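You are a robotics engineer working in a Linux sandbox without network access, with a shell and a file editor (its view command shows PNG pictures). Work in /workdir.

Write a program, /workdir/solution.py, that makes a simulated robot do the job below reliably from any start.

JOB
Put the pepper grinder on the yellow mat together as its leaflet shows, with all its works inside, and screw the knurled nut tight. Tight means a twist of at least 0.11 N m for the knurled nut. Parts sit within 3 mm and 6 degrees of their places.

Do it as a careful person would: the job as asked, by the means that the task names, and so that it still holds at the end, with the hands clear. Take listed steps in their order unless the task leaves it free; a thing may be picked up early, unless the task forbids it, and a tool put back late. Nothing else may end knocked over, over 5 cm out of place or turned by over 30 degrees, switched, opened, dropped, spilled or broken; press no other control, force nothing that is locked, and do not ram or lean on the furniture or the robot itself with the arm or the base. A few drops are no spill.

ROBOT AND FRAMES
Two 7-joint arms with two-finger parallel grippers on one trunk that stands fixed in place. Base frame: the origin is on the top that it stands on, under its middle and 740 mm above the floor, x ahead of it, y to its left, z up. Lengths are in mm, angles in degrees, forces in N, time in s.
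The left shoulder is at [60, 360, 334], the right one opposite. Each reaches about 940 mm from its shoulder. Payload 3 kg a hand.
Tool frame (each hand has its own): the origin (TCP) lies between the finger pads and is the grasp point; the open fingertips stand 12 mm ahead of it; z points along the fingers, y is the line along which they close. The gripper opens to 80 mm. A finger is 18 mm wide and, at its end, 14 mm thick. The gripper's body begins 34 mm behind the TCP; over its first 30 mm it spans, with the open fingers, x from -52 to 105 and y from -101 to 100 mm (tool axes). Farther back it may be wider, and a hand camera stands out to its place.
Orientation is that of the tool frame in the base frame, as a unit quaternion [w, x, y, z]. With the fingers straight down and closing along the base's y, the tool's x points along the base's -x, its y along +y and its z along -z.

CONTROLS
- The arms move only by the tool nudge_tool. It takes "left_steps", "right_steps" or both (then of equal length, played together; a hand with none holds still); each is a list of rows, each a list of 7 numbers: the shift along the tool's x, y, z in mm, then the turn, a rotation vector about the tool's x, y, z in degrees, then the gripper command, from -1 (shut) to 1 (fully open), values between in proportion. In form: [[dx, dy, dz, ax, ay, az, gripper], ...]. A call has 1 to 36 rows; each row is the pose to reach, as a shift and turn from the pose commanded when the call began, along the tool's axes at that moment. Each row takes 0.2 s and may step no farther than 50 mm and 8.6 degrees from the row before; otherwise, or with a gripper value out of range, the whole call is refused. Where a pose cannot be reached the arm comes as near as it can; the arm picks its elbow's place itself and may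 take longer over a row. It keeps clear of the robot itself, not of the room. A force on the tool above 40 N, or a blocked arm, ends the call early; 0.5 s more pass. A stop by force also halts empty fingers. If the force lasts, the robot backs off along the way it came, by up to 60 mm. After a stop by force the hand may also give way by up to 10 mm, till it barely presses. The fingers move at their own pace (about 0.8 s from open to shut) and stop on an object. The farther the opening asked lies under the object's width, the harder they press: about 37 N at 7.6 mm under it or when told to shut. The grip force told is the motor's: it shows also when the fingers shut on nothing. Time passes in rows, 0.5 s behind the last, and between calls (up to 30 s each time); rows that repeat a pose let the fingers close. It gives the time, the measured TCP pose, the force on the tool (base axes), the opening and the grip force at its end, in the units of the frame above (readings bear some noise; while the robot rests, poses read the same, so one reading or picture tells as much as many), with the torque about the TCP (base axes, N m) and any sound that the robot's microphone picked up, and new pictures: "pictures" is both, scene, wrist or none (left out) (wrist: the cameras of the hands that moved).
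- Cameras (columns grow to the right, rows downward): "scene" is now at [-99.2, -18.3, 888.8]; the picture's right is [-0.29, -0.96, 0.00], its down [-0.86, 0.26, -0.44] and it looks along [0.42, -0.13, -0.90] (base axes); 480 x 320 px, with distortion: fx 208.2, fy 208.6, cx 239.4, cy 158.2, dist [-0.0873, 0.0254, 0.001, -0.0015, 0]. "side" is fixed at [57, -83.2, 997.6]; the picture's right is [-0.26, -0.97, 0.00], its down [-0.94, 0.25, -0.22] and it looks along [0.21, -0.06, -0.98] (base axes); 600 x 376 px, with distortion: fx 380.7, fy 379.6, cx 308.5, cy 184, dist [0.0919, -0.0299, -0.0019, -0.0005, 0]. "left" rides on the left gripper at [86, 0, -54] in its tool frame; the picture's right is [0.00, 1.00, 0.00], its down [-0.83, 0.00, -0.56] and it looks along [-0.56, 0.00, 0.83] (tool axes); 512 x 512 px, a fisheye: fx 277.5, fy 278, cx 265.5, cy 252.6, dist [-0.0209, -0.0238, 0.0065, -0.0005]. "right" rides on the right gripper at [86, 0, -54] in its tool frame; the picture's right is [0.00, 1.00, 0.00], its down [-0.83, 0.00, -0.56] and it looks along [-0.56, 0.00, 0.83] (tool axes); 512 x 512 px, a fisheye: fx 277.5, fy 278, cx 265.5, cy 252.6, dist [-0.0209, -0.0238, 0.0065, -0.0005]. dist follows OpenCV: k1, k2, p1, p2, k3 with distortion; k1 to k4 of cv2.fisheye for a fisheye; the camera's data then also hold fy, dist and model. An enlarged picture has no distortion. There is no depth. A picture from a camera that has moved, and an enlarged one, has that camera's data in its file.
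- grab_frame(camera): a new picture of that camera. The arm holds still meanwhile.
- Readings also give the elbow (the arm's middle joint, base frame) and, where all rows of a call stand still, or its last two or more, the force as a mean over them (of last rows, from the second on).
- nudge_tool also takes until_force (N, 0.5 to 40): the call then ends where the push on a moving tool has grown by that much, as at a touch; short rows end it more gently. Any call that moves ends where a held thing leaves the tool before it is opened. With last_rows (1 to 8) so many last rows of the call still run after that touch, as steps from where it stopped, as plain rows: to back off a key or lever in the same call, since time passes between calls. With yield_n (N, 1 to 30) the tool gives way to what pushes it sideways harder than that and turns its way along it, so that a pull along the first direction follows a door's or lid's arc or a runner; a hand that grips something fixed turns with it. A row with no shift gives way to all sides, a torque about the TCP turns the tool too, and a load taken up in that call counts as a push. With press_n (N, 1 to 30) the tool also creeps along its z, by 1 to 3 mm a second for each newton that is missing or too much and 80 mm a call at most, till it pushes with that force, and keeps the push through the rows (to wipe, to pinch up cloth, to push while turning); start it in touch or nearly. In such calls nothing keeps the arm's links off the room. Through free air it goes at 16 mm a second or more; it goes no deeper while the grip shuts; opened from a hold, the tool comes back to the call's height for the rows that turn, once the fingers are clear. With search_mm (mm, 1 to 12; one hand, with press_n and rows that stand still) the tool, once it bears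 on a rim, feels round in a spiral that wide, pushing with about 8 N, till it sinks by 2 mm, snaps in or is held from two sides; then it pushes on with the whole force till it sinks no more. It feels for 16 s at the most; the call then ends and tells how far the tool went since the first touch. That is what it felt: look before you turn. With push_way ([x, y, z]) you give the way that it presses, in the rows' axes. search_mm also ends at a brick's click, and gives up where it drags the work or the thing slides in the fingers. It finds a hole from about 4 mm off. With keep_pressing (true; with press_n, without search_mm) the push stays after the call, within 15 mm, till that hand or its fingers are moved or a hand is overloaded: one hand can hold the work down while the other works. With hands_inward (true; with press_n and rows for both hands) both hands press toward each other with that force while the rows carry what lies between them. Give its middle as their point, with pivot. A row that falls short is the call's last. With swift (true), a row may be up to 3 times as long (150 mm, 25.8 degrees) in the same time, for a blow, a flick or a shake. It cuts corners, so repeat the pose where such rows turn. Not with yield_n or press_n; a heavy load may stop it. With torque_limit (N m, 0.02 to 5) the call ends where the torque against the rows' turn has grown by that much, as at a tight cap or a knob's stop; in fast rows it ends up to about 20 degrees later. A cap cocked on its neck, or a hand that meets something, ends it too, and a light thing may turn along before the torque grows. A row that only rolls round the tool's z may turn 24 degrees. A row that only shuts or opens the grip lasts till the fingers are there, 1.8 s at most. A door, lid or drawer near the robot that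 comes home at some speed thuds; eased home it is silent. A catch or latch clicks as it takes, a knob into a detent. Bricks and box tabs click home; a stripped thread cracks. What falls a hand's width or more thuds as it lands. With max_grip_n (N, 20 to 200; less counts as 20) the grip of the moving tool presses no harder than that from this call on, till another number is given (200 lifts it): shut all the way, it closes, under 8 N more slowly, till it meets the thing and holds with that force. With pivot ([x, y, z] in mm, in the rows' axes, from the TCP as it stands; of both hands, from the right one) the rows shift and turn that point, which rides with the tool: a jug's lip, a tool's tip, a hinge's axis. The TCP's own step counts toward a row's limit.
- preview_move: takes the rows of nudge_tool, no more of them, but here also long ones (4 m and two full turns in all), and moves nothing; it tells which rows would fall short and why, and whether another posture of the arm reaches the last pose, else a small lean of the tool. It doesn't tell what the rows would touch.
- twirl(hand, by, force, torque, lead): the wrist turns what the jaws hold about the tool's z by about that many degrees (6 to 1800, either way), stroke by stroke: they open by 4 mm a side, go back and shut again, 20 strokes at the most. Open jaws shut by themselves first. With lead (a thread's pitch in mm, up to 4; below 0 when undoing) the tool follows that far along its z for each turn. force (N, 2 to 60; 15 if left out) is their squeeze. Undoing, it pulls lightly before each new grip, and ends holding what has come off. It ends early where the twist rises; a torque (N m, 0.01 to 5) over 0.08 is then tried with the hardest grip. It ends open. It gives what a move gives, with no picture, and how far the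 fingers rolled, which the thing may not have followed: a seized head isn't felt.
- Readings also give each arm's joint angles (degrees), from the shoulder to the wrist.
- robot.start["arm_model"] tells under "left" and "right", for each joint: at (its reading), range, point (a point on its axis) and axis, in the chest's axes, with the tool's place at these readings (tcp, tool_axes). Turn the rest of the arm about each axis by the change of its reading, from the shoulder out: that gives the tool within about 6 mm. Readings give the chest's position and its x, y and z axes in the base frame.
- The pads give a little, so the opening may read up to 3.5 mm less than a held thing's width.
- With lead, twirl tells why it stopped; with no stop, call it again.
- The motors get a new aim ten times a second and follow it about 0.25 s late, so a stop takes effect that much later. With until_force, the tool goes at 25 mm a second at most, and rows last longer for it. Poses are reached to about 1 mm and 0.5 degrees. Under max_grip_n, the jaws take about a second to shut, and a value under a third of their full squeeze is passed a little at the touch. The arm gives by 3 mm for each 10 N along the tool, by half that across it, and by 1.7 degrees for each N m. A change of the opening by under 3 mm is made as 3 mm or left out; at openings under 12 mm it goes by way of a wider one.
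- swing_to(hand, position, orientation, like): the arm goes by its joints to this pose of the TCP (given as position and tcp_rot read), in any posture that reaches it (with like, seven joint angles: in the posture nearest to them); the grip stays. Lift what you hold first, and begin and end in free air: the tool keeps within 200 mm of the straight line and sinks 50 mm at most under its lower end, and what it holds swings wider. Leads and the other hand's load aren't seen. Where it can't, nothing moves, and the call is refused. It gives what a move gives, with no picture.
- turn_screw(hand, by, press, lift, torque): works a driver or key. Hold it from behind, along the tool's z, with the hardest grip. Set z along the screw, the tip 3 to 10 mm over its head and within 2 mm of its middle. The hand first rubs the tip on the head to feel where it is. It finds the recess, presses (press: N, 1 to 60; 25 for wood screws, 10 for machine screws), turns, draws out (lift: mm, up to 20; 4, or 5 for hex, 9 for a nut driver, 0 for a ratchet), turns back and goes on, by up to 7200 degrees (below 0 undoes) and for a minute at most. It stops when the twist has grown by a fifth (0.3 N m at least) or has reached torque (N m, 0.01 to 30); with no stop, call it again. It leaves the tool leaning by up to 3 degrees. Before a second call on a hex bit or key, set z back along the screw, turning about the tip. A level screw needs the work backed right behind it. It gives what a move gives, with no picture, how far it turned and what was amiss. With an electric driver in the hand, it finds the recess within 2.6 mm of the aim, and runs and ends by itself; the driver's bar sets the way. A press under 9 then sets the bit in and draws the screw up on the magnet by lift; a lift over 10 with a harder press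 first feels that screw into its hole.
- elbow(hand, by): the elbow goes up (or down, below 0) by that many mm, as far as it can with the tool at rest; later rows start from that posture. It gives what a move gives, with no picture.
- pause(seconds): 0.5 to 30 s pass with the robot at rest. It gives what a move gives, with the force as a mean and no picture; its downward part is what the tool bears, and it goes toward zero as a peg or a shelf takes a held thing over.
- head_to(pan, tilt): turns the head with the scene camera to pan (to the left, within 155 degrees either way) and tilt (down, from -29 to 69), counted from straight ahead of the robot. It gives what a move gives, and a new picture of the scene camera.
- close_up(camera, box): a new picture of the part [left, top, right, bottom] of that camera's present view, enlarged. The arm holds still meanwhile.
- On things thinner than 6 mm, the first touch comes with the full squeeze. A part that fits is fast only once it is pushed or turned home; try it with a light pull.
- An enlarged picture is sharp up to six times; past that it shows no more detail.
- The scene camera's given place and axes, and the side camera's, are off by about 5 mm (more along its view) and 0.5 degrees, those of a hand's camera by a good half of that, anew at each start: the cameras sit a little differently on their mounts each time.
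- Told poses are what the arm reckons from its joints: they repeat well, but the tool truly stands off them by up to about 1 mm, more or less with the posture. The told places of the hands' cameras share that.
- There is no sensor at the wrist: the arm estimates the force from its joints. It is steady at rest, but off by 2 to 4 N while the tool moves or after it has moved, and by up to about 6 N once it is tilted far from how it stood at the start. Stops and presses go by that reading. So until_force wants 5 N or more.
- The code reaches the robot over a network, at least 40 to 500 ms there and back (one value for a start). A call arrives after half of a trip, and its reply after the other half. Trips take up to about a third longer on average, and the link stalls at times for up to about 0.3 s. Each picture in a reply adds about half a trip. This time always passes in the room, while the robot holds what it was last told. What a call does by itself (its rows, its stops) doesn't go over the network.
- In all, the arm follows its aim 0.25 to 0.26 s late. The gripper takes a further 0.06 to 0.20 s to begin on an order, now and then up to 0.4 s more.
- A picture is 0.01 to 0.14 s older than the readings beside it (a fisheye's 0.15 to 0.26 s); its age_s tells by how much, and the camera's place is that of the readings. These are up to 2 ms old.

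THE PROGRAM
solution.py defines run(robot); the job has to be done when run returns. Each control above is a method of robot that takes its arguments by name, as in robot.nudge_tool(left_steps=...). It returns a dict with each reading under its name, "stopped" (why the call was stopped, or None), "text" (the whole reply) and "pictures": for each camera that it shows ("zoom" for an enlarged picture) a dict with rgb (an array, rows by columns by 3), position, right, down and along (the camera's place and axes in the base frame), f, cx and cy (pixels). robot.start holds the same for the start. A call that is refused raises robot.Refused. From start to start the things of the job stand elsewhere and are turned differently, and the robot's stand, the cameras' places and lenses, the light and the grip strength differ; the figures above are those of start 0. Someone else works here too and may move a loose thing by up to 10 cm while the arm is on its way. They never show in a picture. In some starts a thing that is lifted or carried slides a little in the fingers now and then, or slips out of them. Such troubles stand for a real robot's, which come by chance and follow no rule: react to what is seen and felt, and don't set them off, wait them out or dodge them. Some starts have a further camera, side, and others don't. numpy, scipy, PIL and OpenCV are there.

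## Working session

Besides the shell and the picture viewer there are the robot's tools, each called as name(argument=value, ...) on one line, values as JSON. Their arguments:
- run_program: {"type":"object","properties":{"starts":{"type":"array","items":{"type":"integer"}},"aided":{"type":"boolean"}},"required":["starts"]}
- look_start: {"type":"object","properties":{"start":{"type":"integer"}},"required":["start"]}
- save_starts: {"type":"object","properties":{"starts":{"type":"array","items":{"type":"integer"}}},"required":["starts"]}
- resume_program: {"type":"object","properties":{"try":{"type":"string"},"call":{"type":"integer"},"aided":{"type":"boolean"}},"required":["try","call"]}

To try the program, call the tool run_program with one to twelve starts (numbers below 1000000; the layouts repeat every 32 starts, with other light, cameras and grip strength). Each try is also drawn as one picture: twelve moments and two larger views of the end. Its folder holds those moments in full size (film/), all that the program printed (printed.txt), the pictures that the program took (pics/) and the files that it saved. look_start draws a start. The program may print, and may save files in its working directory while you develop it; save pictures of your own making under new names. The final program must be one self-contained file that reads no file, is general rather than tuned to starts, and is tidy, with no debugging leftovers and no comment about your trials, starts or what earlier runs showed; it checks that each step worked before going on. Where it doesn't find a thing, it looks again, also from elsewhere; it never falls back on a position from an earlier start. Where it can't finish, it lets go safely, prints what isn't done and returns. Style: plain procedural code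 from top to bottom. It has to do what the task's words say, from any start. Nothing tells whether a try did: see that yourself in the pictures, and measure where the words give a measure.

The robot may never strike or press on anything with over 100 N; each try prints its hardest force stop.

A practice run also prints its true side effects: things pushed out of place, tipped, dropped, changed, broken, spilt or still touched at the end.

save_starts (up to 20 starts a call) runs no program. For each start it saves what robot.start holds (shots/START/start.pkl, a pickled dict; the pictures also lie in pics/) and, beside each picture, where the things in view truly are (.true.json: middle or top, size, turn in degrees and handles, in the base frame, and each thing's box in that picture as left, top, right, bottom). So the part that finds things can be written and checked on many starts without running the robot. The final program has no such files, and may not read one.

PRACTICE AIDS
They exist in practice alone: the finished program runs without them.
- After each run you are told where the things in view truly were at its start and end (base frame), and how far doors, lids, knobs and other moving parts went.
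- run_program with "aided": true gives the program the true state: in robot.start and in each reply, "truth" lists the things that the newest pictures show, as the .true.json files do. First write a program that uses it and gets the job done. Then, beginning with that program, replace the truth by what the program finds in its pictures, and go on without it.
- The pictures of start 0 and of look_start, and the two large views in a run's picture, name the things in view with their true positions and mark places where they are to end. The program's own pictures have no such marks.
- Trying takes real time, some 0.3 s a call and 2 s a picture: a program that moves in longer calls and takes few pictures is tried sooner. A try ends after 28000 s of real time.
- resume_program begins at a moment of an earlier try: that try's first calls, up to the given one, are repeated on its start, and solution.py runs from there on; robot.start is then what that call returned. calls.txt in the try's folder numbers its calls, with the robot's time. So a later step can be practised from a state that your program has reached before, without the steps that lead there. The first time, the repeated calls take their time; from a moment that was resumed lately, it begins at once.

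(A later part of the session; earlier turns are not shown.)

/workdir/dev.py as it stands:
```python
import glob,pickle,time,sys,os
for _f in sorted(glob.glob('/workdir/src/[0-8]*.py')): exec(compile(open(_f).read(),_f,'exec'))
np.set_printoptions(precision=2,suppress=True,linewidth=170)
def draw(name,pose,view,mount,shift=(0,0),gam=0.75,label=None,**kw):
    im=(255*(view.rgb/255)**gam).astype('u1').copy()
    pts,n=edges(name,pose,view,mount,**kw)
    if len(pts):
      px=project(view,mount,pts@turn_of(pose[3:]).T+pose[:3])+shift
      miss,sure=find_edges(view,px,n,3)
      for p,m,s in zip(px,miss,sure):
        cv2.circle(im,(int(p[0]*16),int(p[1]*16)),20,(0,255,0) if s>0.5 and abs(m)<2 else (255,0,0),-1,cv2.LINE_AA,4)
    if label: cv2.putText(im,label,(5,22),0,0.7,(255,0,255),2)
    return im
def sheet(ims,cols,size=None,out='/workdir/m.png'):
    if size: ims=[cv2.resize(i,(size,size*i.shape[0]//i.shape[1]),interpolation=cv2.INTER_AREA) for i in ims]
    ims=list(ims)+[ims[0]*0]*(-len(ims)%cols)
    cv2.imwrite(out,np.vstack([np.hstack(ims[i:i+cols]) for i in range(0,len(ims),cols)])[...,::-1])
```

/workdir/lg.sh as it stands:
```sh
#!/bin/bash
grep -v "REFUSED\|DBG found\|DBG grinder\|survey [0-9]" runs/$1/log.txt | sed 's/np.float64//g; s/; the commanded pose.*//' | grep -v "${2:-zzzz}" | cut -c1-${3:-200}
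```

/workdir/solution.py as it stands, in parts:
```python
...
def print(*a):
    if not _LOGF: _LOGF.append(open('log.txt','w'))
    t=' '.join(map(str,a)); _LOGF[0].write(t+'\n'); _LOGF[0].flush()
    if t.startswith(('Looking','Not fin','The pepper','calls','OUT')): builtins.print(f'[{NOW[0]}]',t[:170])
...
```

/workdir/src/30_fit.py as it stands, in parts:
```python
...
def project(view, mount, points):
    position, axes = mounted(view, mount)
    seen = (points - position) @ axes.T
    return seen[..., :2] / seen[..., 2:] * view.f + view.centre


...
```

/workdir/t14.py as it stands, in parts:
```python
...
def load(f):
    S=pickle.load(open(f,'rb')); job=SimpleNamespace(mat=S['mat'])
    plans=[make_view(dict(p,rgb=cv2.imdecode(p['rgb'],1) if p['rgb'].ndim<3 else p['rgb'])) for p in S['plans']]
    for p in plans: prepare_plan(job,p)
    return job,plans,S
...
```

run_program(starts=[11,32,33,36,39,41,46,47], aided=true)

```text
start 11: the program ran to its end; ended at 1359 s after 665 calls; force stops 0; side effects: none; picture: runs/050_start11/film.png
truly, at the start (base frame, mm): grinder spindle middle [260.0, -468.0, 67.0], turned -178.0 degrees; grinding cone middle [318.0, -288.0, 9.0], turned 27.0 degrees; grinding ring middle [393.0, -280.0, 9.0], turned -31.0 degrees; grinder spring middle [247.0, -235.0, 10.0], turned 24.0 degrees; grinder body middle [362.0, -378.0, 43.0], turned 80.0 degrees; guide bush middle [482.0, -434.0, 6.0], turned -109.0 degrees; grinder head middle [402.0, -209.0, 18.0], turned 173.0 degrees; knurled nut middle [431.0, -406.0, 9.0], turned -129.0 degrees; cheese slate middle [425.0, -5.0, 7.0], turned -90.0 degrees; leaflet middle [634.0, 195.0, 133.0], turned -90.0 degrees; goat cheese box middle [425.0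, 80.0, 14.0], turned -80.0 degrees; leaflet middle [638.0, -294.0, 133.0], turned -91.0 degrees; cheese safe roof middle [290.0, 32.0, 16.0], turned -90.0 degrees
truly, at the end (base frame, mm): grinder spindle middle [333.0, -126.0, 67.0], turned 63.0 degrees; grinding cone middle [333.0, -126.0, 15.0], turned -116.0 degrees; grinding ring middle [332.0, -126.0, 15.0], turned -127.0 degrees; grinder spring middle [333.0, -126.0, 33.0], turned -165.0 degrees; grinder body middle [333.0, -126.0, 49.0], turned 177.0 degrees; guide bush middle [333.0, -126.0, 92.0], turned 51.0 degrees; grinder head middle [333.0, -126.0, 110.0], turned -24.0 degrees; knurled nut middle [333.0, -126.0, 136.0], turned 154.0 degrees; cheese safe roof middle [290.0, 32.0, 16.0], turned -90.0 degrees; cheese slate middle [425.0, -5.0, 7.0], turned -90.0 degrees; goat cheese box middle [425.0, 80.0, 14.0], turned -80.0 degrees; gauze panel middle [346.0, 350.0, 48.0], turned -90.0 degrees; gauze panel middle [388.0, 350.0, 48.0], turned -90.0 degrees; gauze panel middle [304.0, 350.0, 48.0], turned -90.0 degrees; gauze panel middle [262.0, 350.0, 48.0], turned -90.0 degrees; thumb nut middle [219.0, 160.0, 8.0], turned -90.0 degrees
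[38] Looking round again: the spindle slipped out of the fingers.
[109] Looking round again: the cone is not where it was.
[275] Looking round again: the body slipped out of the fingers.
[329] Looking round again: the toppled body has been turned.
[658] The pepper grinder is put together and its nut is tight.
[661] calls 661 cpu 126.723306609

start 32: the program ran to its end; ended at 1242 s after 601 calls; force stops 0; side effects: none; picture: runs/050_start32/film.png
truly, at the start (base frame, mm): grinder spindle middle [178.0, -190.0, 67.0], turned 105.0 degrees; grinding cone middle [228.0, -273.0, 9.0], turned 104.0 degrees; grinding ring middle [443.0, -158.0, 9.0], turned -150.0 degrees; grinder spring middle [385.0, -106.0, 10.0], turned 152.0 degrees; grinder body middle [341.0, -32.0, 43.0], turned 149.0 degrees; guide bush middle [261.0, -79.0, 6.0], turned 43.0 degrees; grinder head middle [326.0, -175.0, 18.0], turned -63.0 degrees; knurled nut middle [331.0, -341.0, 9.0], turned -138.0 degrees; leaflet middle [627.0, -195.0, 133.0], turned -94.0 degrees; cheese slate middle [425.0, 95.0, 7.0], turned -90.0 degrees
truly, at the end (base frame, mm): grinder spindle middle [433.0, -291.0, 67.0], turned -92.0 degrees; grinding cone middle [433.0, -291.0, 15.0], turned -3.0 degrees; grinding ring middle [432.0, -291.0, 15.0], turned 23.0 degrees; grinder spring middle [433.0, -291.0, 33.0], turned 95.0 degrees; grinder body middle [432.0, -291.0, 49.0], turned -72.0 degrees; guide bush middle [433.0, -291.0, 92.0], turned -79.0 degrees; grinder head middle [432.0, -291.0, 110.0], turned 86.0 degrees; knurled nut middle [433.0, -291.0, 136.0], turned -79.0 degrees; leaflet middle [627.0, -195.0, 133.0], turned -94.0 degrees; gauze panel middle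 [346.0, 450.0, 48.0], turned -90.0 degrees; gauze panel middle [388.0, 450.0, 48.0], turned -90.0 degrees; gauze panel middle [304.0, 450.0, 48.0], turned -90.0 degrees; gauze panel middle [262.0, 450.0, 48.0], turned -90.0 degrees; cheese safe frame middle [328.0, 295.0, 57.0], turned -90.0 degrees; panel holder middle [325.0, 450.0, 9.0], turned -90.0 degrees; thumb nut middle [219.0, 330.0, 8.0], turned -90.0 degrees
[119] Looking round again: the ring is not where it was.
[315] Looking round again: the head slipped out of the fingers.
[593] The pepper grinder is put together and its nut is tight.
[596] calls 596 cpu 98.29088851

start 33: the program ran to its end; ended at 1095 s after 520 calls; force stops 0; side effects: none; picture: runs/050_start33/film.png
truly, at the start (base frame, mm): grinder spindle middle [452.0, -218.0, 67.0], turned -98.0 degrees; grinding cone middle [160.0, -256.0, 9.0], turned -76.0 degrees; grinding ring middle [290.0, -124.0, 9.0], turned 81.0 degrees; grinder spring middle [419.0, -290.0, 10.0], turned 32.0 degrees; grinder body middle [172.0, -98.0, 43.0], turned 11.0 degrees; guide bush middle [435.0, -100.0, 6.0], turned -82.0 degrees; grinder head middle [336.0, -281.0, 18.0], turned -112.0 degrees; knurled nut middle [266.0, -192.0, 9.0], turned 31.0 degrees; leaflet middle [636.0, -200.0, 133.0], turned -88.0 degrees; cheese slate middle [425.0, 95.0, 7.0], turned -90.0 degrees; goat cheese box middle [425.0, 180.0, 14.0], turned -80.0 degrees
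truly, at the end (base frame, mm): grinder spindle middle [449.0, -216.0, 67.0], turned 116.0 degrees; grinding cone middle [449.0, -216.0, 15.0], turned 25.0 degrees; grinding ring middle [450.0, -216.0, 15.0], turned -26.0 degrees; grinder spring middle [450.0, -216.0, 33.0], turned 8.0 degrees; grinder body middle [449.0, -215.0, 49.0], turned -125.0 degrees; guide bush middle [449.0, -216.0, 93.0], turned 100.0 degrees; grinder head middle [449.0, -216.0, 110.0], turned -159.0 degrees; knurled nut middle [449.0, -216.0, 136.0], turned -73.0 degrees; leaflet middle [636.0, -200.0, 133.0], turned -88.0 degrees; gauze panel middle [346.0, 450.0, 48.0], turned -90.0 degrees; gauze panel middle [388.0, 450.0, 48.0], turned -90.0 degrees; gauze panel middle [304.0, 450.0, 48.0], turned -90.0 degrees; cheese slate middle [425.0, 95.0, 7.0], turned -90.0 degrees; gauze panel middle [262.0, 450.0, 48.0], turned -90.0 degrees; cheese safe frame middle [328.0, 295.0, 57.0], turned -90.0 degrees; panel holder middle [325.0, 450.0, 9.0], turned -90.0 degrees
[131] Looking round again: the spring is not where it was.
[517] The pepper grinder is put together and its nut is tight.
[520] calls 520 cpu 74.09086336

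start 36: the program ran to its end; ended at 930 s after 487 calls; force stops 0; side effects: none; picture: runs/050_start36/film.png
truly, at the start (base frame, mm): grinder spindle middle [402.0, -232.0, 67.0], turned 110.0 degrees; grinding cone middle [187.0, -126.0, 9.0], turned 123.0 degrees; grinding ring middle [222.0, -253.0, 9.0], turned 0.0 degrees; grinder spring middle [439.0, -149.0, 10.0], turned 97.0 degrees; grinder body middle [298.0, -133.0, 43.0], turned -116.0 degrees; guide bush middle [302.0, -305.0, 6.0], turned 99.0 degrees; grinder head middle [420.0, -26.0, 18.0], turned -15.0 degrees; knurled nut middle [193.0, -312.0, 9.0], turned -40.0 degrees; leaflet middle [625.0, -166.0, 133.0], turned -91.0 degrees; cheese slate middle [425.0, 95.0, 7.0], turned -90.0 degrees; leaflet middle [634.0, 295.0, 133.0], turned -90.0 degrees; goat cheese box middle [425.0, 180.0, 14.0], turned -80.0 degrees; leaflet middle [951.0, 105.0, 133.0], turned 90.0 degrees
truly, at the end (base frame, mm): grinder spindle middle [394.0, -221.0, 67.0], turned -46.0 degrees; grinding cone middle [394.0, -221.0, 15.0], turned -135.0 degrees; grinding ring middle [394.0, -220.0, 15.0], turned 151.0 degrees; grinder spring middle [394.0, -221.0, 33.0], turned -145.0 degrees; grinder body middle [394.0, -221.0, 49.0], turned -65.0 degrees; guide bush middle [394.0, -221.0, 93.0], turned 41.0 degrees; grinder head middle [394.0, -221.0, 110.0], turned -138.0 degrees; knurled nut middle [394.0, -221.0, 136.0], turned -175.0 degrees; leaflet middle [625.0, -166.0, 133.0], turned -91.0 degrees; gauze panel middle [346.0, 450.0, 48.0], turned -90.0 degrees; gauze panel middle [388.0, 450.0, 48.0], turned -90.0 degrees; gauze panel middle [304.0, 450.0, 48.0], turned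 -90.0 degrees; gauze panel middle [262.0, 450.0, 48.0], turned -90.0 degrees; cheese safe frame middle [328.0, 295.0, 57.0], turned -90.0 degrees; cheese slate middle [425.0, 95.0, 7.0], turned -90.0 degrees; panel holder middle [325.0, 450.0, 9.0], turned -90.0 degrees
[479] The pepper grinder is put together and its nut is tight.
[482] calls 482 cpu 61.658329669

start 39: the program ran to its end; ended at 1361 s after 665 calls; force stops 0; side effects: none; picture: runs/050_start39/film.png
truly, at the start (base frame, mm): grinder spindle middle [453.0, -84.0, 67.0], turned 13.0 degrees; grinding cone middle [444.0, -256.0, 9.0], turned 20.0 degrees; grinding ring middle [307.0, -205.0, 9.0], turned 77.0 degrees; grinder spring middle [435.0, -139.0, 10.0], turned -95.0 degrees; grinder body middle [302.0, -63.0, 43.0], turned -78.0 degrees; guide bush middle [188.0, -63.0, 6.0], turned -174.0 degrees; grinder head middle [236.0, -217.0, 18.0], turned -17.0 degrees; knurled nut middle [386.0, -292.0, 9.0], turned -175.0 degrees; leaflet middle [638.0, -162.0, 133.0], turned -90.0 degrees; cheese slate middle [425.0, 95.0, 7.0], turned -90.0 degrees; leaflet middle [634.0, 295.0, 133.0], turned -90.0 degrees; goat cheese box middle [425.0, 180.0, 14.0], turned -80.0 degrees; cheese safe roof middle [290.0, 132.0, 16.0], turned -90.0 degrees; cheese safe frame middle [328.0, 295.0, 57.0], turned -90.0 degrees
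truly, at the end (base frame, mm): grinder spindle middle [453.0, -79.0, 67.0], turned -175.0 degrees; grinding cone middle [453.0, -79.0, 15.0], turned 5.0 degrees; grinding ring middle [453.0, -78.0, 15.0], turned -71.0 degrees; grinder spring middle [453.0, -78.0, 33.0], turned -121.0 degrees; grinder body middle [453.0, -79.0, 49.0], turned 102.0 degrees; guide bush middle [453.0, -79.0, 92.0], turned 47.0 degrees; grinder head middle [453.0, -79.0, 110.0], turned -178.0 degrees; knurled nut middle [453.0, -79.0, 136.0], turned -130.0 degrees; cheese slate middle [425.0, 95.0, 7.0], turned -90.0 degrees; leaflet middle [638.0, -162.0, 133.0], turned -90.0 degrees; cheese safe roof middle [290.0, 132.0, 16.0], turned -90.0 degrees; goat cheese box middle [425.0, 180.0, 14.0], turned -80.0 degrees; gauze panel middle [346.0, 450.0, 48.0], turned -90.0 degrees; gauze panel middle [388.0, 450.0, 48.0], turned -90.0 degrees; gauze panel middle [304.0, 450.0, 48.0], turned -90.0 degrees; gauze panel middle [262.0, 450.0, 48.0], turned -90.0 degrees
[169] Looking round again: the body slipped out of the fingers.
[232] Looking round again: the toppled body has been turned.
[404] Looking round again: the nut slipped out of the fingers.
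[662] The pepper grinder is put together and its nut is tight.
[665] calls 665 cpu 124.554864168

start 41: the program ran to its end; ended at 321 s after 190 calls; force stops 0; side effects: none; picture: runs/050_start41/film.png
truly, at the start (base frame, mm): grinder spindle middle [282.0, -245.0, 67.0], turned -147.0 degrees; grinding cone middle [327.0, -159.0, 9.0], turned 154.0 degrees; grinding ring middle [482.0, -283.0, 9.0], turned 30.0 degrees; grinder spring middle [267.0, -145.0, 10.0], turned -165.0 degrees; grinder body middle [320.0, -84.0, 43.0], turned -100.0 degrees; guide bush middle [279.0, -314.0, 6.0], turned 97.0 degrees; grinder head middle [397.0, -249.0, 18.0], turned 55.0 degrees; knurled nut middle [256.0, -61.0, 9.0], turned -135.0 degrees; leaflet middle [637.0, -196.0, 133.0], turned -92.0 degrees; cheese slate middle [425.0, 95.0, 7.0], turned -90.0 degrees; goat cheese box middle [425.0, 180.0, 14.0], turned -80.0 degrees; leaflet middle [634.0, 295.0, 133.0], turned -90.0 degrees
truly, at the end (base frame, mm): grinder spindle middle [411.0, -163.0, 67.0], turned 132.0 degrees; grinding cone middle [392.0, -158.0, 21.0], turned -178.0 degrees; grinding ring middle [482.0, -283.0, 9.0], turned 30.0 degrees; grinder spring middle [235.0, -95.0, 10.0], turned -165.0 degrees; grinder body middle [320.0, -84.0, 43.0], turned -100.0 degrees; guide bush middle [279.0, -314.0, 6.0], turned 97.0 degrees; grinder head middle [397.0, -249.0, 18.0], turned 55.0 degrees; knurled nut middle [256.0, -61.0, 9.0], turned -135.0 degrees; leaflet middle [637.0, -196.0, 133.0], turned -92.0 degrees; gauze panel middle [346.0, 450.0, 48.0], turned -90.0 degrees; gauze panel middle [388.0, 450.0, 48.0], turned -90.0 degrees; gauze panel middle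 [304.0, 450.0, 48.0], turned -90.0 degrees; gauze panel middle [262.0, 450.0, 48.0], turned -90.0 degrees; cheese slate middle [425.0, 95.0, 7.0], turned -90.0 degrees; cheese safe frame middle [328.0, 295.0, 57.0], turned -90.0 degrees; panel holder middle [325.0, 450.0, 9.0], turned -90.0 degrees
[95] Looking round again: the cone slipped out of the fingers.
[188] Not finished: the cone is nowhere to be seen. Not fitted: cone, ring, spring, body, bush, head, nut.
[190] calls 190 cpu 86.445877524

start 46: the program ran to its end; ended at 423 s after 232 calls; force stops 0; side effects: none; picture: runs/050_start46/film.png
truly, at the start (base frame, mm): grinder spindle middle [467.0, -200.0, 67.0], turned -18.0 degrees; grinding cone middle [362.0, -141.0, 9.0], turned 144.0 degrees; grinding ring middle [279.0, -173.0, 9.0], turned 59.0 degrees; grinder spring middle [285.0, -269.0, 10.0], turned 138.0 degrees; grinder body middle [465.0, -74.0, 43.0], turned 87.0 degrees; guide bush middle [337.0, -89.0, 6.0], turned 99.0 degrees; grinder head middle [369.0, -308.0, 18.0], turned -91.0 degrees; knurled nut middle [365.0, -371.0, 9.0], turned -119.0 degrees; cheese slate middle [425.0, 95.0, 7.0], turned -90.0 degrees; leaflet middle [640.0, -197.0, 133.0], turned -90.0 degrees; goat cheese box middle [425.0, 180.0, 14.0], turned -80.0 degrees; cheese safe roof middle [290.0, 132.0, 16.0], turned -90.0 degrees; leaflet middle [634.0, 295.0, 133.0], turned -90.0 degrees; cheese safe frame middle [328.0, 295.0, 57.0], turned -90.0 degrees
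truly, at the end (base frame, mm): grinder spindle middle [466.0, -200.0, 67.0], turned -18.0 degrees; grinding cone middle [466.0, -200.0, 15.0], turned 158.0 degrees; grinding ring middle [467.0, -200.0, 15.0], turned 117.0 degrees; grinder spring middle [466.0, -200.0, 33.0], turned 162.0 degrees; grinder body middle [467.0, 132.0, 26.0], turned 14.0 degrees; guide bush middle [337.0, -89.0, 6.0], turned 99.0 degrees; grinder head middle [369.0, -308.0, 18.0], turned -91.0 degrees; knurled nut middle [365.0, -371.0, 9.0], turned -119.0 degrees; gauze panel middle [346.0, 450.0, 48.0], turned -90.0 degrees; gauze panel middle [388.0, 450.0, 48.0], turned -90.0 degrees; gauze panel middle [304.0, 450.0, 48.0], turned -90.0 degrees; gauze panel middle [262.0, 450.0, 48.0], turned -90.0 degrees; cheese safe frame middle [328.0, 295.0, 57.0], turned -90.0 degrees; panel holder middle [325.0, 450.0, 9.0], turned -90.0 degrees; thumb nut middle [219.0, 330.0, 8.0], turned -90.0 degrees; leaflet middle [634.0, 296.0, 133.0], turned -90.0 degrees
[106] Looking round again: the ring is not where it was.
[206] Looking round again: the body slipped out of the fingers.
[231] Not finished: the body is out of reach. Not fitted: body, bush, head, nut.
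[232] calls 232 cpu 74.034710682

start 47: the program ran to its end; ended at 1079 s after 518 calls; force stops 0; side effects: none; picture: runs/050_start47/film.png
truly, at the start (base frame, mm): grinder spindle middle [324.0, -214.0, 67.0], turned -57.0 degrees; grinding cone middle [84.0, -478.0, 9.0], turned 162.0 degrees; grinding ring middle [470.0, -302.0, 9.0], turned 173.0 degrees; grinder spring middle [415.0, -277.0, 10.0], turned 61.0 degrees; grinder body middle [394.0, -398.0, 43.0], turned 1.0 degrees; guide bush middle [297.0, -439.0, 6.0], turned -91.0 degrees; grinder head middle [250.0, -331.0, 18.0], turned 73.0 degrees; knurled nut middle [183.0, -553.0, 9.0], turned 111.0 degrees; leaflet middle [634.0, 95.0, 133.0], turned -90.0 degrees; goat cheese box middle [425.0, -20.0, 14.0], turned -80.0 degrees; cheese slate middle [425.0, -105.0, 7.0], turned -90.0 degrees; cheese safe frame middle [328.0, 95.0, 57.0], turned -90.0 degrees; cheese safe roof middle [290.0, -68.0, 16.0], turned -90.0 degrees; leaflet middle [645.0, -378.0, 133.0], turned -90.0 degrees; gauze panel middle [388.0, 250.0, 48.0], turned -90.0 degrees; gauze panel middle [346.0, 250.0, 48.0], turned -90.0 degrees
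truly, at the end (base frame, mm): grinder spindle middle [414.0, -524.0, 67.0], turned 112.0 degrees; grinding ring middle [414.0, -523.0, 15.0], turned 81.0 degrees; grinder spring middle [414.0, -524.0, 33.0], turned -124.0 degrees; grinder body middle [414.0, -524.0, 49.0], turned -92.0 degrees; guide bush middle [414.0, -524.0, 93.0], turned 93.0 degrees; grinder head middle [414.0, -524.0, 110.0], turned -70.0 degrees; knurled nut middle [414.0, -524.0, 136.0], turned -155.0 degrees; leaflet middle [645.0, -378.0, 133.0], turned -90.0 degrees; gauze panel middle [346.0, 250.0, 48.0], turned -90.0 degrees; gauze panel middle [388.0, 250.0, 48.0], turned -90.0 degrees; gauze panel middle [304.0, 250.0, 48.0], turned -90.0 degrees; gauze panel middle [262.0, 250.0, 48.0], turned -90.0 degrees; panel holder middle [325.0, 250.0, 9.0], turned -90.0 degrees
[247] Looking round again: the head is not where it was.
[515] The pepper grinder is put together and its nut is tight.
[518] calls 518 cpu 72.306142962
```

```bash
cd /workdir; ./lg.sh 050_start41 zzz 200 | tail -22; grep "survey [0-9]" runs/050_start41/log.txt | cut -c1-80; echo; ./lg.sh 050_start46 zzz 200 | tail -14
cat > shows.py <<'E'
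from t14 import *
ims=[]
for f in sys.argv[2:]:
    job,plans,S=load(f); n=sys.argv[1]; T=S['truth'][n]; print(f,T,S['places'].get(n))
    for p in plans:
        c=project(p,np.zeros(6),np.array([*T[:3]])).astype(int); r=int(os.environ.get('R',120))
        im=np.pad(p.rgb,((r,r),(r,r),(0,0)))[c[1]:c[1]+2*r,c[0]:c[0]+2*r].astype('u1'); ims.append(cv2.resize(im,(512,512),interpolation=cv2.INTER_CUBIC))
sheet(ims,4,400)
E
python3 shows.py cone runs/050_start41/survey[234].pkl; cp m.png m1.png; R=300 python3 shows.py body runs/050_start46/survey3.pkl
```

```text
  [88] fit 14 take cone [ 326.54 -158.31   -0.47   -0.     -0.    -25.46] d [-0.37  0.13 -0.06 -0.   -0.   -1.73] found [0.47] T [ 327. -159.    9.  154.    0.]
  [89] !! truth moved spring [ 267. -145.   10. -165.    0.] -> [ 255. -127.   10. -166.    0.]
  [90] !! truth moved spring [ 255. -127.   10. -166.    0.] -> [ 235.  -95.   10. -165.    0.]
  [94] fit 15 check_load cone [ 326.59 -158.6   200.75   -0.16   -0.4   -25.67] d [-0.2   0.39  0.62 -0.16 -0.4  -0.22] found [0.45] T [ 327. -160.  209.  154.    0.]
  [94] fit 16 check_load cone [ 328.5  -160.    198.34    0.28   -0.07  -25.58] d [ 1.71 -1.01  3.21  0.28 -0.07 -0.13] found [0.41] T [ 327. -160.  209.  154.    0.]
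  [94] fit 17 check_load cone [ 327.49 -159.59  192.35   -0.15    0.59  -25.42] d [ 0.7  -0.59  1.22 -0.15  0.59  0.04] found [0.18] T [ 327. -160.  209.  154.    0.]
  [94] fit 18 check_load cone [ 326.66 -160.28  188.24    0.37   -0.06  -25.76] d [-0.14 -1.29  1.11  0.37 -0.06 -0.31] found [0.17] T [ 327. -160.  209.  154.    0.]
  [95] >> swing_to ['heard: thud', 'stopped (right hand): the held thing left the tool
Looking round again: the cone slipped out of the fingers.
  survey spindle [ 410.65 -161.95    0.29    0.     -0.     43.2 ] [0.7  0.72] T [ 411. -163.   67.  132.    0.]
  survey spindle [ 410.9  -162.24    0.29    0.     -0.     33.78] [0.65 0.8 ] T [ 411. -163.   67.  132.    0.]
  survey spindle [ 410.84 -162.13    0.29    0.     -0.     35.35] [0.69 0.71] T [ 411. -163.   67.  132.    0.]
  [170] enter #0 of 5 lean -0  cost 6.2 gap 25 [ 441.84 -215.82  185.  ] [ 23.  -9.  -3. 154.  -0.  35.  81.]
  [175] enter #0 of 5 lean -0  cost 6.2 gap 25 [ 458.34 -122.28  185.  ] [ 35.  -0.  -4. 144.  -0.  37.  -9.]
  [180] enter #0 of 5 lean -0  cost 6.2 gap 25 [ 363.35 -122.28  185.  ] [  41.  -13.   -4.  158.   -1.   35. -101.]
  [181] fit 19 calibrate spindle [ 411.04 -161.88    0.29    0.     -0.     42.14] d [ 0.2   0.25 -0.    0.   -0.    6.78] found [0.78 0.87 0.8 ] T [ 411. -163.   67.  132.    0.]
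DBG mount [ 1.29 -0.58  4.94 -0.02  0.27  0.11]
  [185] enter #0 of 4 lean -0  cost 0.0 gap 25 [ 411.04 -161.88  160.29] [ 28. -10.   1. 159.   1.  31. -15.]
  [187] fit 20 look_at_spindle spindle [ 410.91 -162.11    0.17    0.      0.     42.32] d [-0.14 -0.23 -0.13  0.    0.   -0.3 ] found [0.94] T [ 411. -163.   67.  132.    0.]
  [188] fit 21 is_seated cone [ 410.86 -162.06    5.36   -0.12   -0.09   42.03] d [-0.05  0.05 -0.52 -0.12 -0.09 -0.29] found [0.09] T [ 392. -158.   21. -178.   45.]
Not finished: the cone is nowhere to be seen. Not fitted: cone, ring, spring, body, bush, head, nut.
calls 190 cpu 86.445877524
  [30] survey 1 cpu 10 missing [] {'bush': [1.0, -1.0, 0, np.float64(0.0)], 'rin
  [119] survey 2 cpu 13 missing ['cone'] {'bush': [1.0, 0.0, 0, np.float64(0.0)]
  [143] survey 3 cpu 13 missing ['cone'] {'bush': [1.0, 0.0, 0, np.float64(0.0)]
  [167] survey 4 cpu 12 missing ['cone'] {'bush': [1.0, 0.0, 0, np.float64(0.0)]

  [184] fit 31 check_load spring [ 435.47 -171.97  136.67   -1.25    0.06   18.05] d [-1.5   0.69  0.6  -1.25  0.06  0.01] found [0.36] T [ 437. -172.  158.  158.    1.]
DBG insert (0, 0, 0) depth 50.707677321897876 of 50.49999974520003 [ 0.  -0.9  0.9]
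  [193] enter #0 of 3 lean -0  cost 0.0 gap 25 [ 466.53 -199.92  160.77] [ 23.  -4.   0. 152.   0.  32.  41.]
  [195] fit 32 look_at_spindle spindle [ 466.38 -200.08    0.39    0.      0.     72.25] d [-0.15 -0.16  0.09  0.    0.   -0.03] found [0.89] T [ 466. -200.   67.  -18.    0.]
  [196] fit 33 is_seated spring [ 466.16 -200.21   22.14   -0.12   -0.51   72.26] d [-0.22 -0.13 -0.75 -0.12 -0.51  0.  ] found [0.7] T [ 466. -200.   33.  162.    0.]
  [200] enter #0 of 177 lean -0  cost 0.0 gap 25 [464.68 -74.78  85.29] [  38.   10.   -2.  138.    0.   31. -115.]
  [201] fit 34 take body [464.57 -73.74   0.25  -0.     0.    -0.22] d [-0.11  1.04 -0.04 -0.    0.   -0.16] found [0.93] T [465. -74.  43.  87.   0.]
  [206] >> nudge_tool ['heard: thud', 'stopped in row 5 (right hand): the held thing left the tool
Looking round again: the body slipped out of the fingers.
  [231] enter: none of 0
  [231] enter: none of 0
  [231] enter: none of 0
Not finished: the body is out of reach. Not fitted: body, bush, head, nut.
calls 232 cpu 74.034710682
runs/050_start41/survey2.pkl [ 392. -158.   21. -178.   45.] None
runs/050_start41/survey3.pkl [ 392. -158.   21. -178.   45.] None
runs/050_start41/survey4.pkl [ 392. -158.   21. -178.   45.] None
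runs/050_start46/survey3.pkl [467. 132.  26.  14.  92.] [457.04 172.47  28.23  89.7   20.43 -77.17]
```

View /workdir/m1.png

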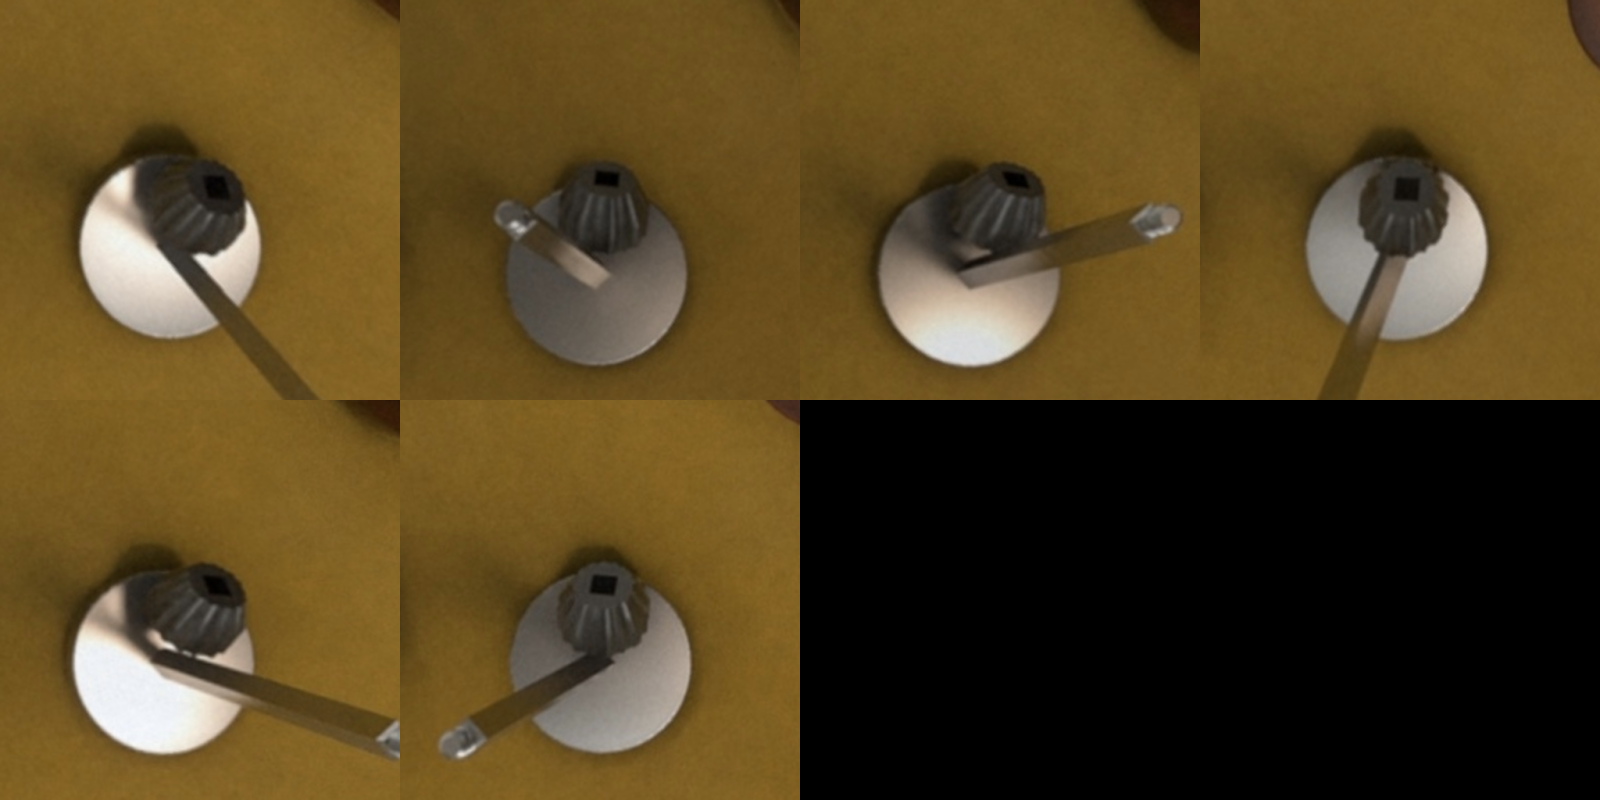

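View /workdir/m.png

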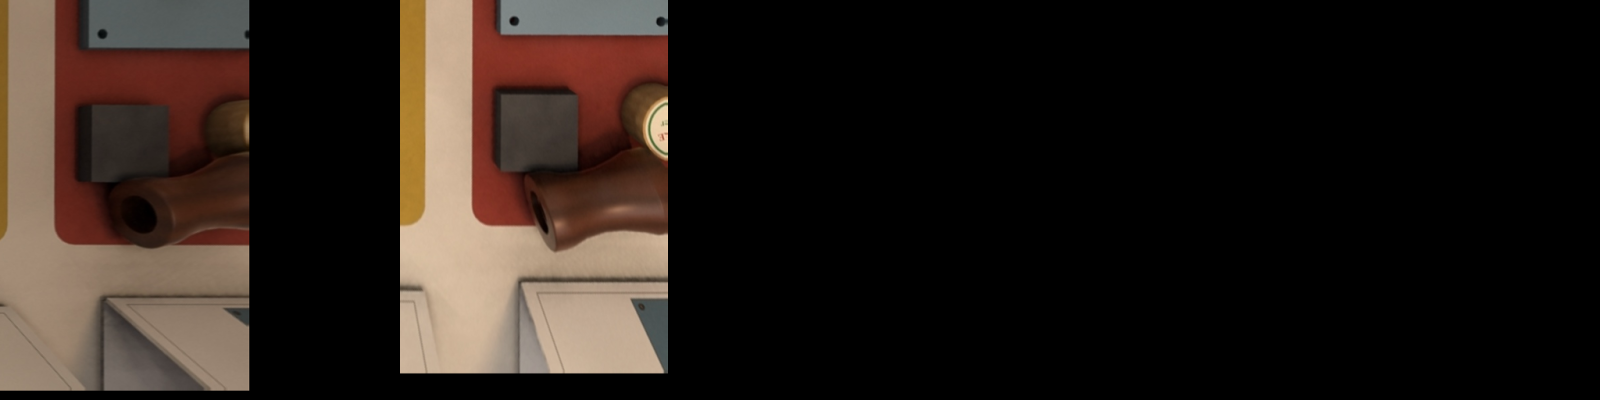

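```bash
cd /workdir && cat > t25.py <<'E'
from dev import *
import re
rows=[]
for f in sorted(glob.glob('runs/03[3-9]*/log.txt')+glob.glob('runs/0[4-9]*/log.txt')):
    L=open(f).read().split('\n'); pend=None
    for l in L:
        m=re.search(r'the (\w+) slipped out',l)
        if m: pend=m.group(1)
        m=re.search(r'survey (\d+) cpu',l)
        if m and pend:
            try: S=pickle.load(open(f[:-7]+f'survey{m.group(1)}.pkl','rb'))
            except Exception as e: pend=None; continue
            T=S['truth'].get(pend); mat=S['mat']
            print(f[5:-8].ljust(12),pend.ljust(8),'tilt %3d'%T[4],'z %4d'%T[2],'inside %4.0f'%cv2.pointPolygonTest(mat,tuple(map(float,T[:2])),True),'rel',(T[:2]-mat.mean(0)).round(),'to spindle %.0f'%np.linalg.norm(T[:2]-S['truth']['spindle'][:2]),'mat',np.ptp(mat,axis=0).round()); pend=None
E
python3 t25.py | sort -k2,2 -s
```

```text
033_start0   body     tilt  92 z   26 inside  124 rel [-14.  90.] to spindle 192 mat [296. 428.]
033_start0   body     tilt   0 z   43 inside   63 rel [ 68. 151.] to spindle 230 mat [296. 428.]
033_start0   body     tilt   0 z   43 inside   63 rel [ 69. 151.] to spindle 230 mat [296. 428.]
037_start0   body     tilt  92 z   26 inside   17 rel [129. 102.] to spindle 187 mat [292. 424.]
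042_start0   body     tilt  92 z   26 inside   82 rel [66. 41.] to spindle 115 mat [296. 424.]
033_start4   cone     tilt   0 z    9 inside   71 rel [ 77. -87.] to spindle 58 mat [296. 424.]
047_start2   cone     tilt 116 z   11 inside   72 rel [ 78. -20.] to spindle 164 mat [300. 428.]
047_start2   cone     tilt 117 z   11 inside   75 rel [ 75. -19.] to spindle 163 mat [300. 428.]
033_start4   nut      tilt   0 z    9 inside   80 rel [ 31. 132.] to spindle 170 mat [296. 424.]
043_start2   nut      tilt 140 z   11 inside   91 rel [ 13. 125.] to spindle 187 mat [300. 432.]
049_start5   nut      tilt   0 z    9 inside   85 rel [-54. 153.] to spindle 261 mat [300. 476.]
039_start2   ring     tilt   0 z    9 inside   50 rel [  43. -168.] to spindle 313 mat [300. 436.]
037_start2   spindle  tilt 101 z   15 inside   27 rel [-121.  -74.] to spindle 0 mat [296. 432.]
039_start0   spindle  tilt 101 z   15 inside   85 rel [-37. 127.] to spindle 0 mat [292. 424.]
050_start11  body     tilt  92 z   26 inside   76 rel [ -20. -138.] to spindle 314 mat [300. 428.]
050_start39  body     tilt  92 z   26 inside   39 rel [-109.   83.] to spindle 213 mat [296. 428.]
050_start46  body     tilt  92 z   26 inside -124 rel [117. 336.] to spindle 332 mat [300. 424.]
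049_start10  cone     tilt   0 z    9 inside   30 rel [ 90. 182.] to spindle 101 mat [296. 424.]
049_start10  cone     tilt   0 z    9 inside   44 rel [104. 152.] to spindle 83 mat [296. 424.]
050_start41  cone     tilt  45 z   21 inside  104 rel [44. 44.] to spindle 20 mat [296. 428.]
037_start13  head     tilt   0 z   18 inside   71 rel [-75.  18.] to spindle 195 mat [292. 424.]
037_start13  head     tilt   0 z   18 inside   70 rel [-76.  22.] to spindle 193 mat [292. 424.]
050_start32  head     tilt   0 z   18 inside  116 rel [-30.  29.] to spindle 164 mat [292. 424.]
037_start13  nut      tilt 180 z    9 inside   62 rel [ 84. -93.] to spindle 249 mat [292. 424.]
037_start13  nut      tilt 143 z   10 inside   85 rel [  61. -118.] to spindle 273 mat [292. 424.]
037_start13  nut      tilt 180 z    9 inside   73 rel [ 73. -85.] to spindle 240 mat [292. 424.]
045_start13  nut      tilt  90 z   11 inside   75 rel [  71. -102.] to spindle 255 mat [292. 428.]
045_start13  nut      tilt 180 z    9 inside  -19 rel [ 165. -172.] to spindle 340 mat [292. 428.]
050_start39  nut      tilt   0 z    9 inside  132 rel [ 16. -77.] to spindle 215 mat [296. 428.]
037_start13  ring     tilt   0 z    9 inside   94 rel [52. 12.] to spindle 143 mat [292. 424.]
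050_start11  spindle  tilt   0 z   67 inside   47 rel [ -89. -167.] to spindle 0 mat [300. 428.]
```

```bash
cd /workdir && ls && wc -l src/* && cat final.sh mk.sh lg.sh && ls runs | tail -20
```

```text
build.sh
dev.py
dims.py
e1.py
e2.py
e3.py
e4.py
e5.py
e6.py
e7.py
ed.py
final.sh
geo14.pkl
kin.py
last.sh
lay.py
lg.sh
lib0.py
lib1.py
m.png
m1.png
mk.sh
mont.py
off.py
old
pics
prof.py
r1.py
runs
shots
showlog.py
shows.py
solution.py
src
start0
summ.py
sv.py
t1.py
t10.py
t11.py
t12.py
t13.py
t14.py
t15.py
t16.py
t17.py
t18.py
t19.py
t2.py
t20.py
t21.py
t22.py
t23.py
t24.py
t25.py
t3.py
t4.py
t5.py
t6.py
t7.py
t8.py
t9.py
tk.py
vis.py
    68 src/00_head.py
   226 src/10_kin.py
   154 src/20_move.py
   195 src/30_fit.py
    89 src/40_find.py
   215 src/45_survey.py
   283 src/50_hand.py
    84 src/54_room.py
   130 src/55_thread.py
   109 src/60_nut.py
    90 src/80_main.py
    66 src/85_dbg.txt
    24 src/86_stub.txt
    30 src/90_test.py
    24 src/91_creep.py
    18 src/92_head.txt
    40 src/92_res.py
    33 src/93_res.py
    18 src/94_head.txt
    29 src/95_x.txt
    49 src/96_data.txt
  1974 total
#!/bin/bash
cat src/[0-8]*.py | grep -v DBG | sed -e :a -e '/^\n*$/{$d;N;ba' -e '}' > solution.py; python3 -m pyflakes solution.py; python3 -c "import ast;ast.parse(open('solution.py').read())"; wc solution.py
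#!/bin/bash
cat src/[0-8]*.py src/85_dbg.txt "$@" > solution.py; python3 -m pyflakes solution.py 2>/dev/null | head; python3 -c "import ast;ast.parse(open('solution.py').read())"
#!/bin/bash
grep -v "REFUSED\|DBG found\|DBG grinder\|survey [0-9]" runs/$1/log.txt | sed 's/np.float64//g; s/; the commanded pose.*//' | grep -v "${2:-zzzz}" | cut -c1-${3:-200}
043_start2
044_start13
045_start13
046_start2
047_start2
048_start8
049_start10
049_start11
049_start12
049_start3
049_start5
049_start6
050_start11
050_start32
050_start33
050_start36
050_start39
050_start41
050_start46
050_start47
```

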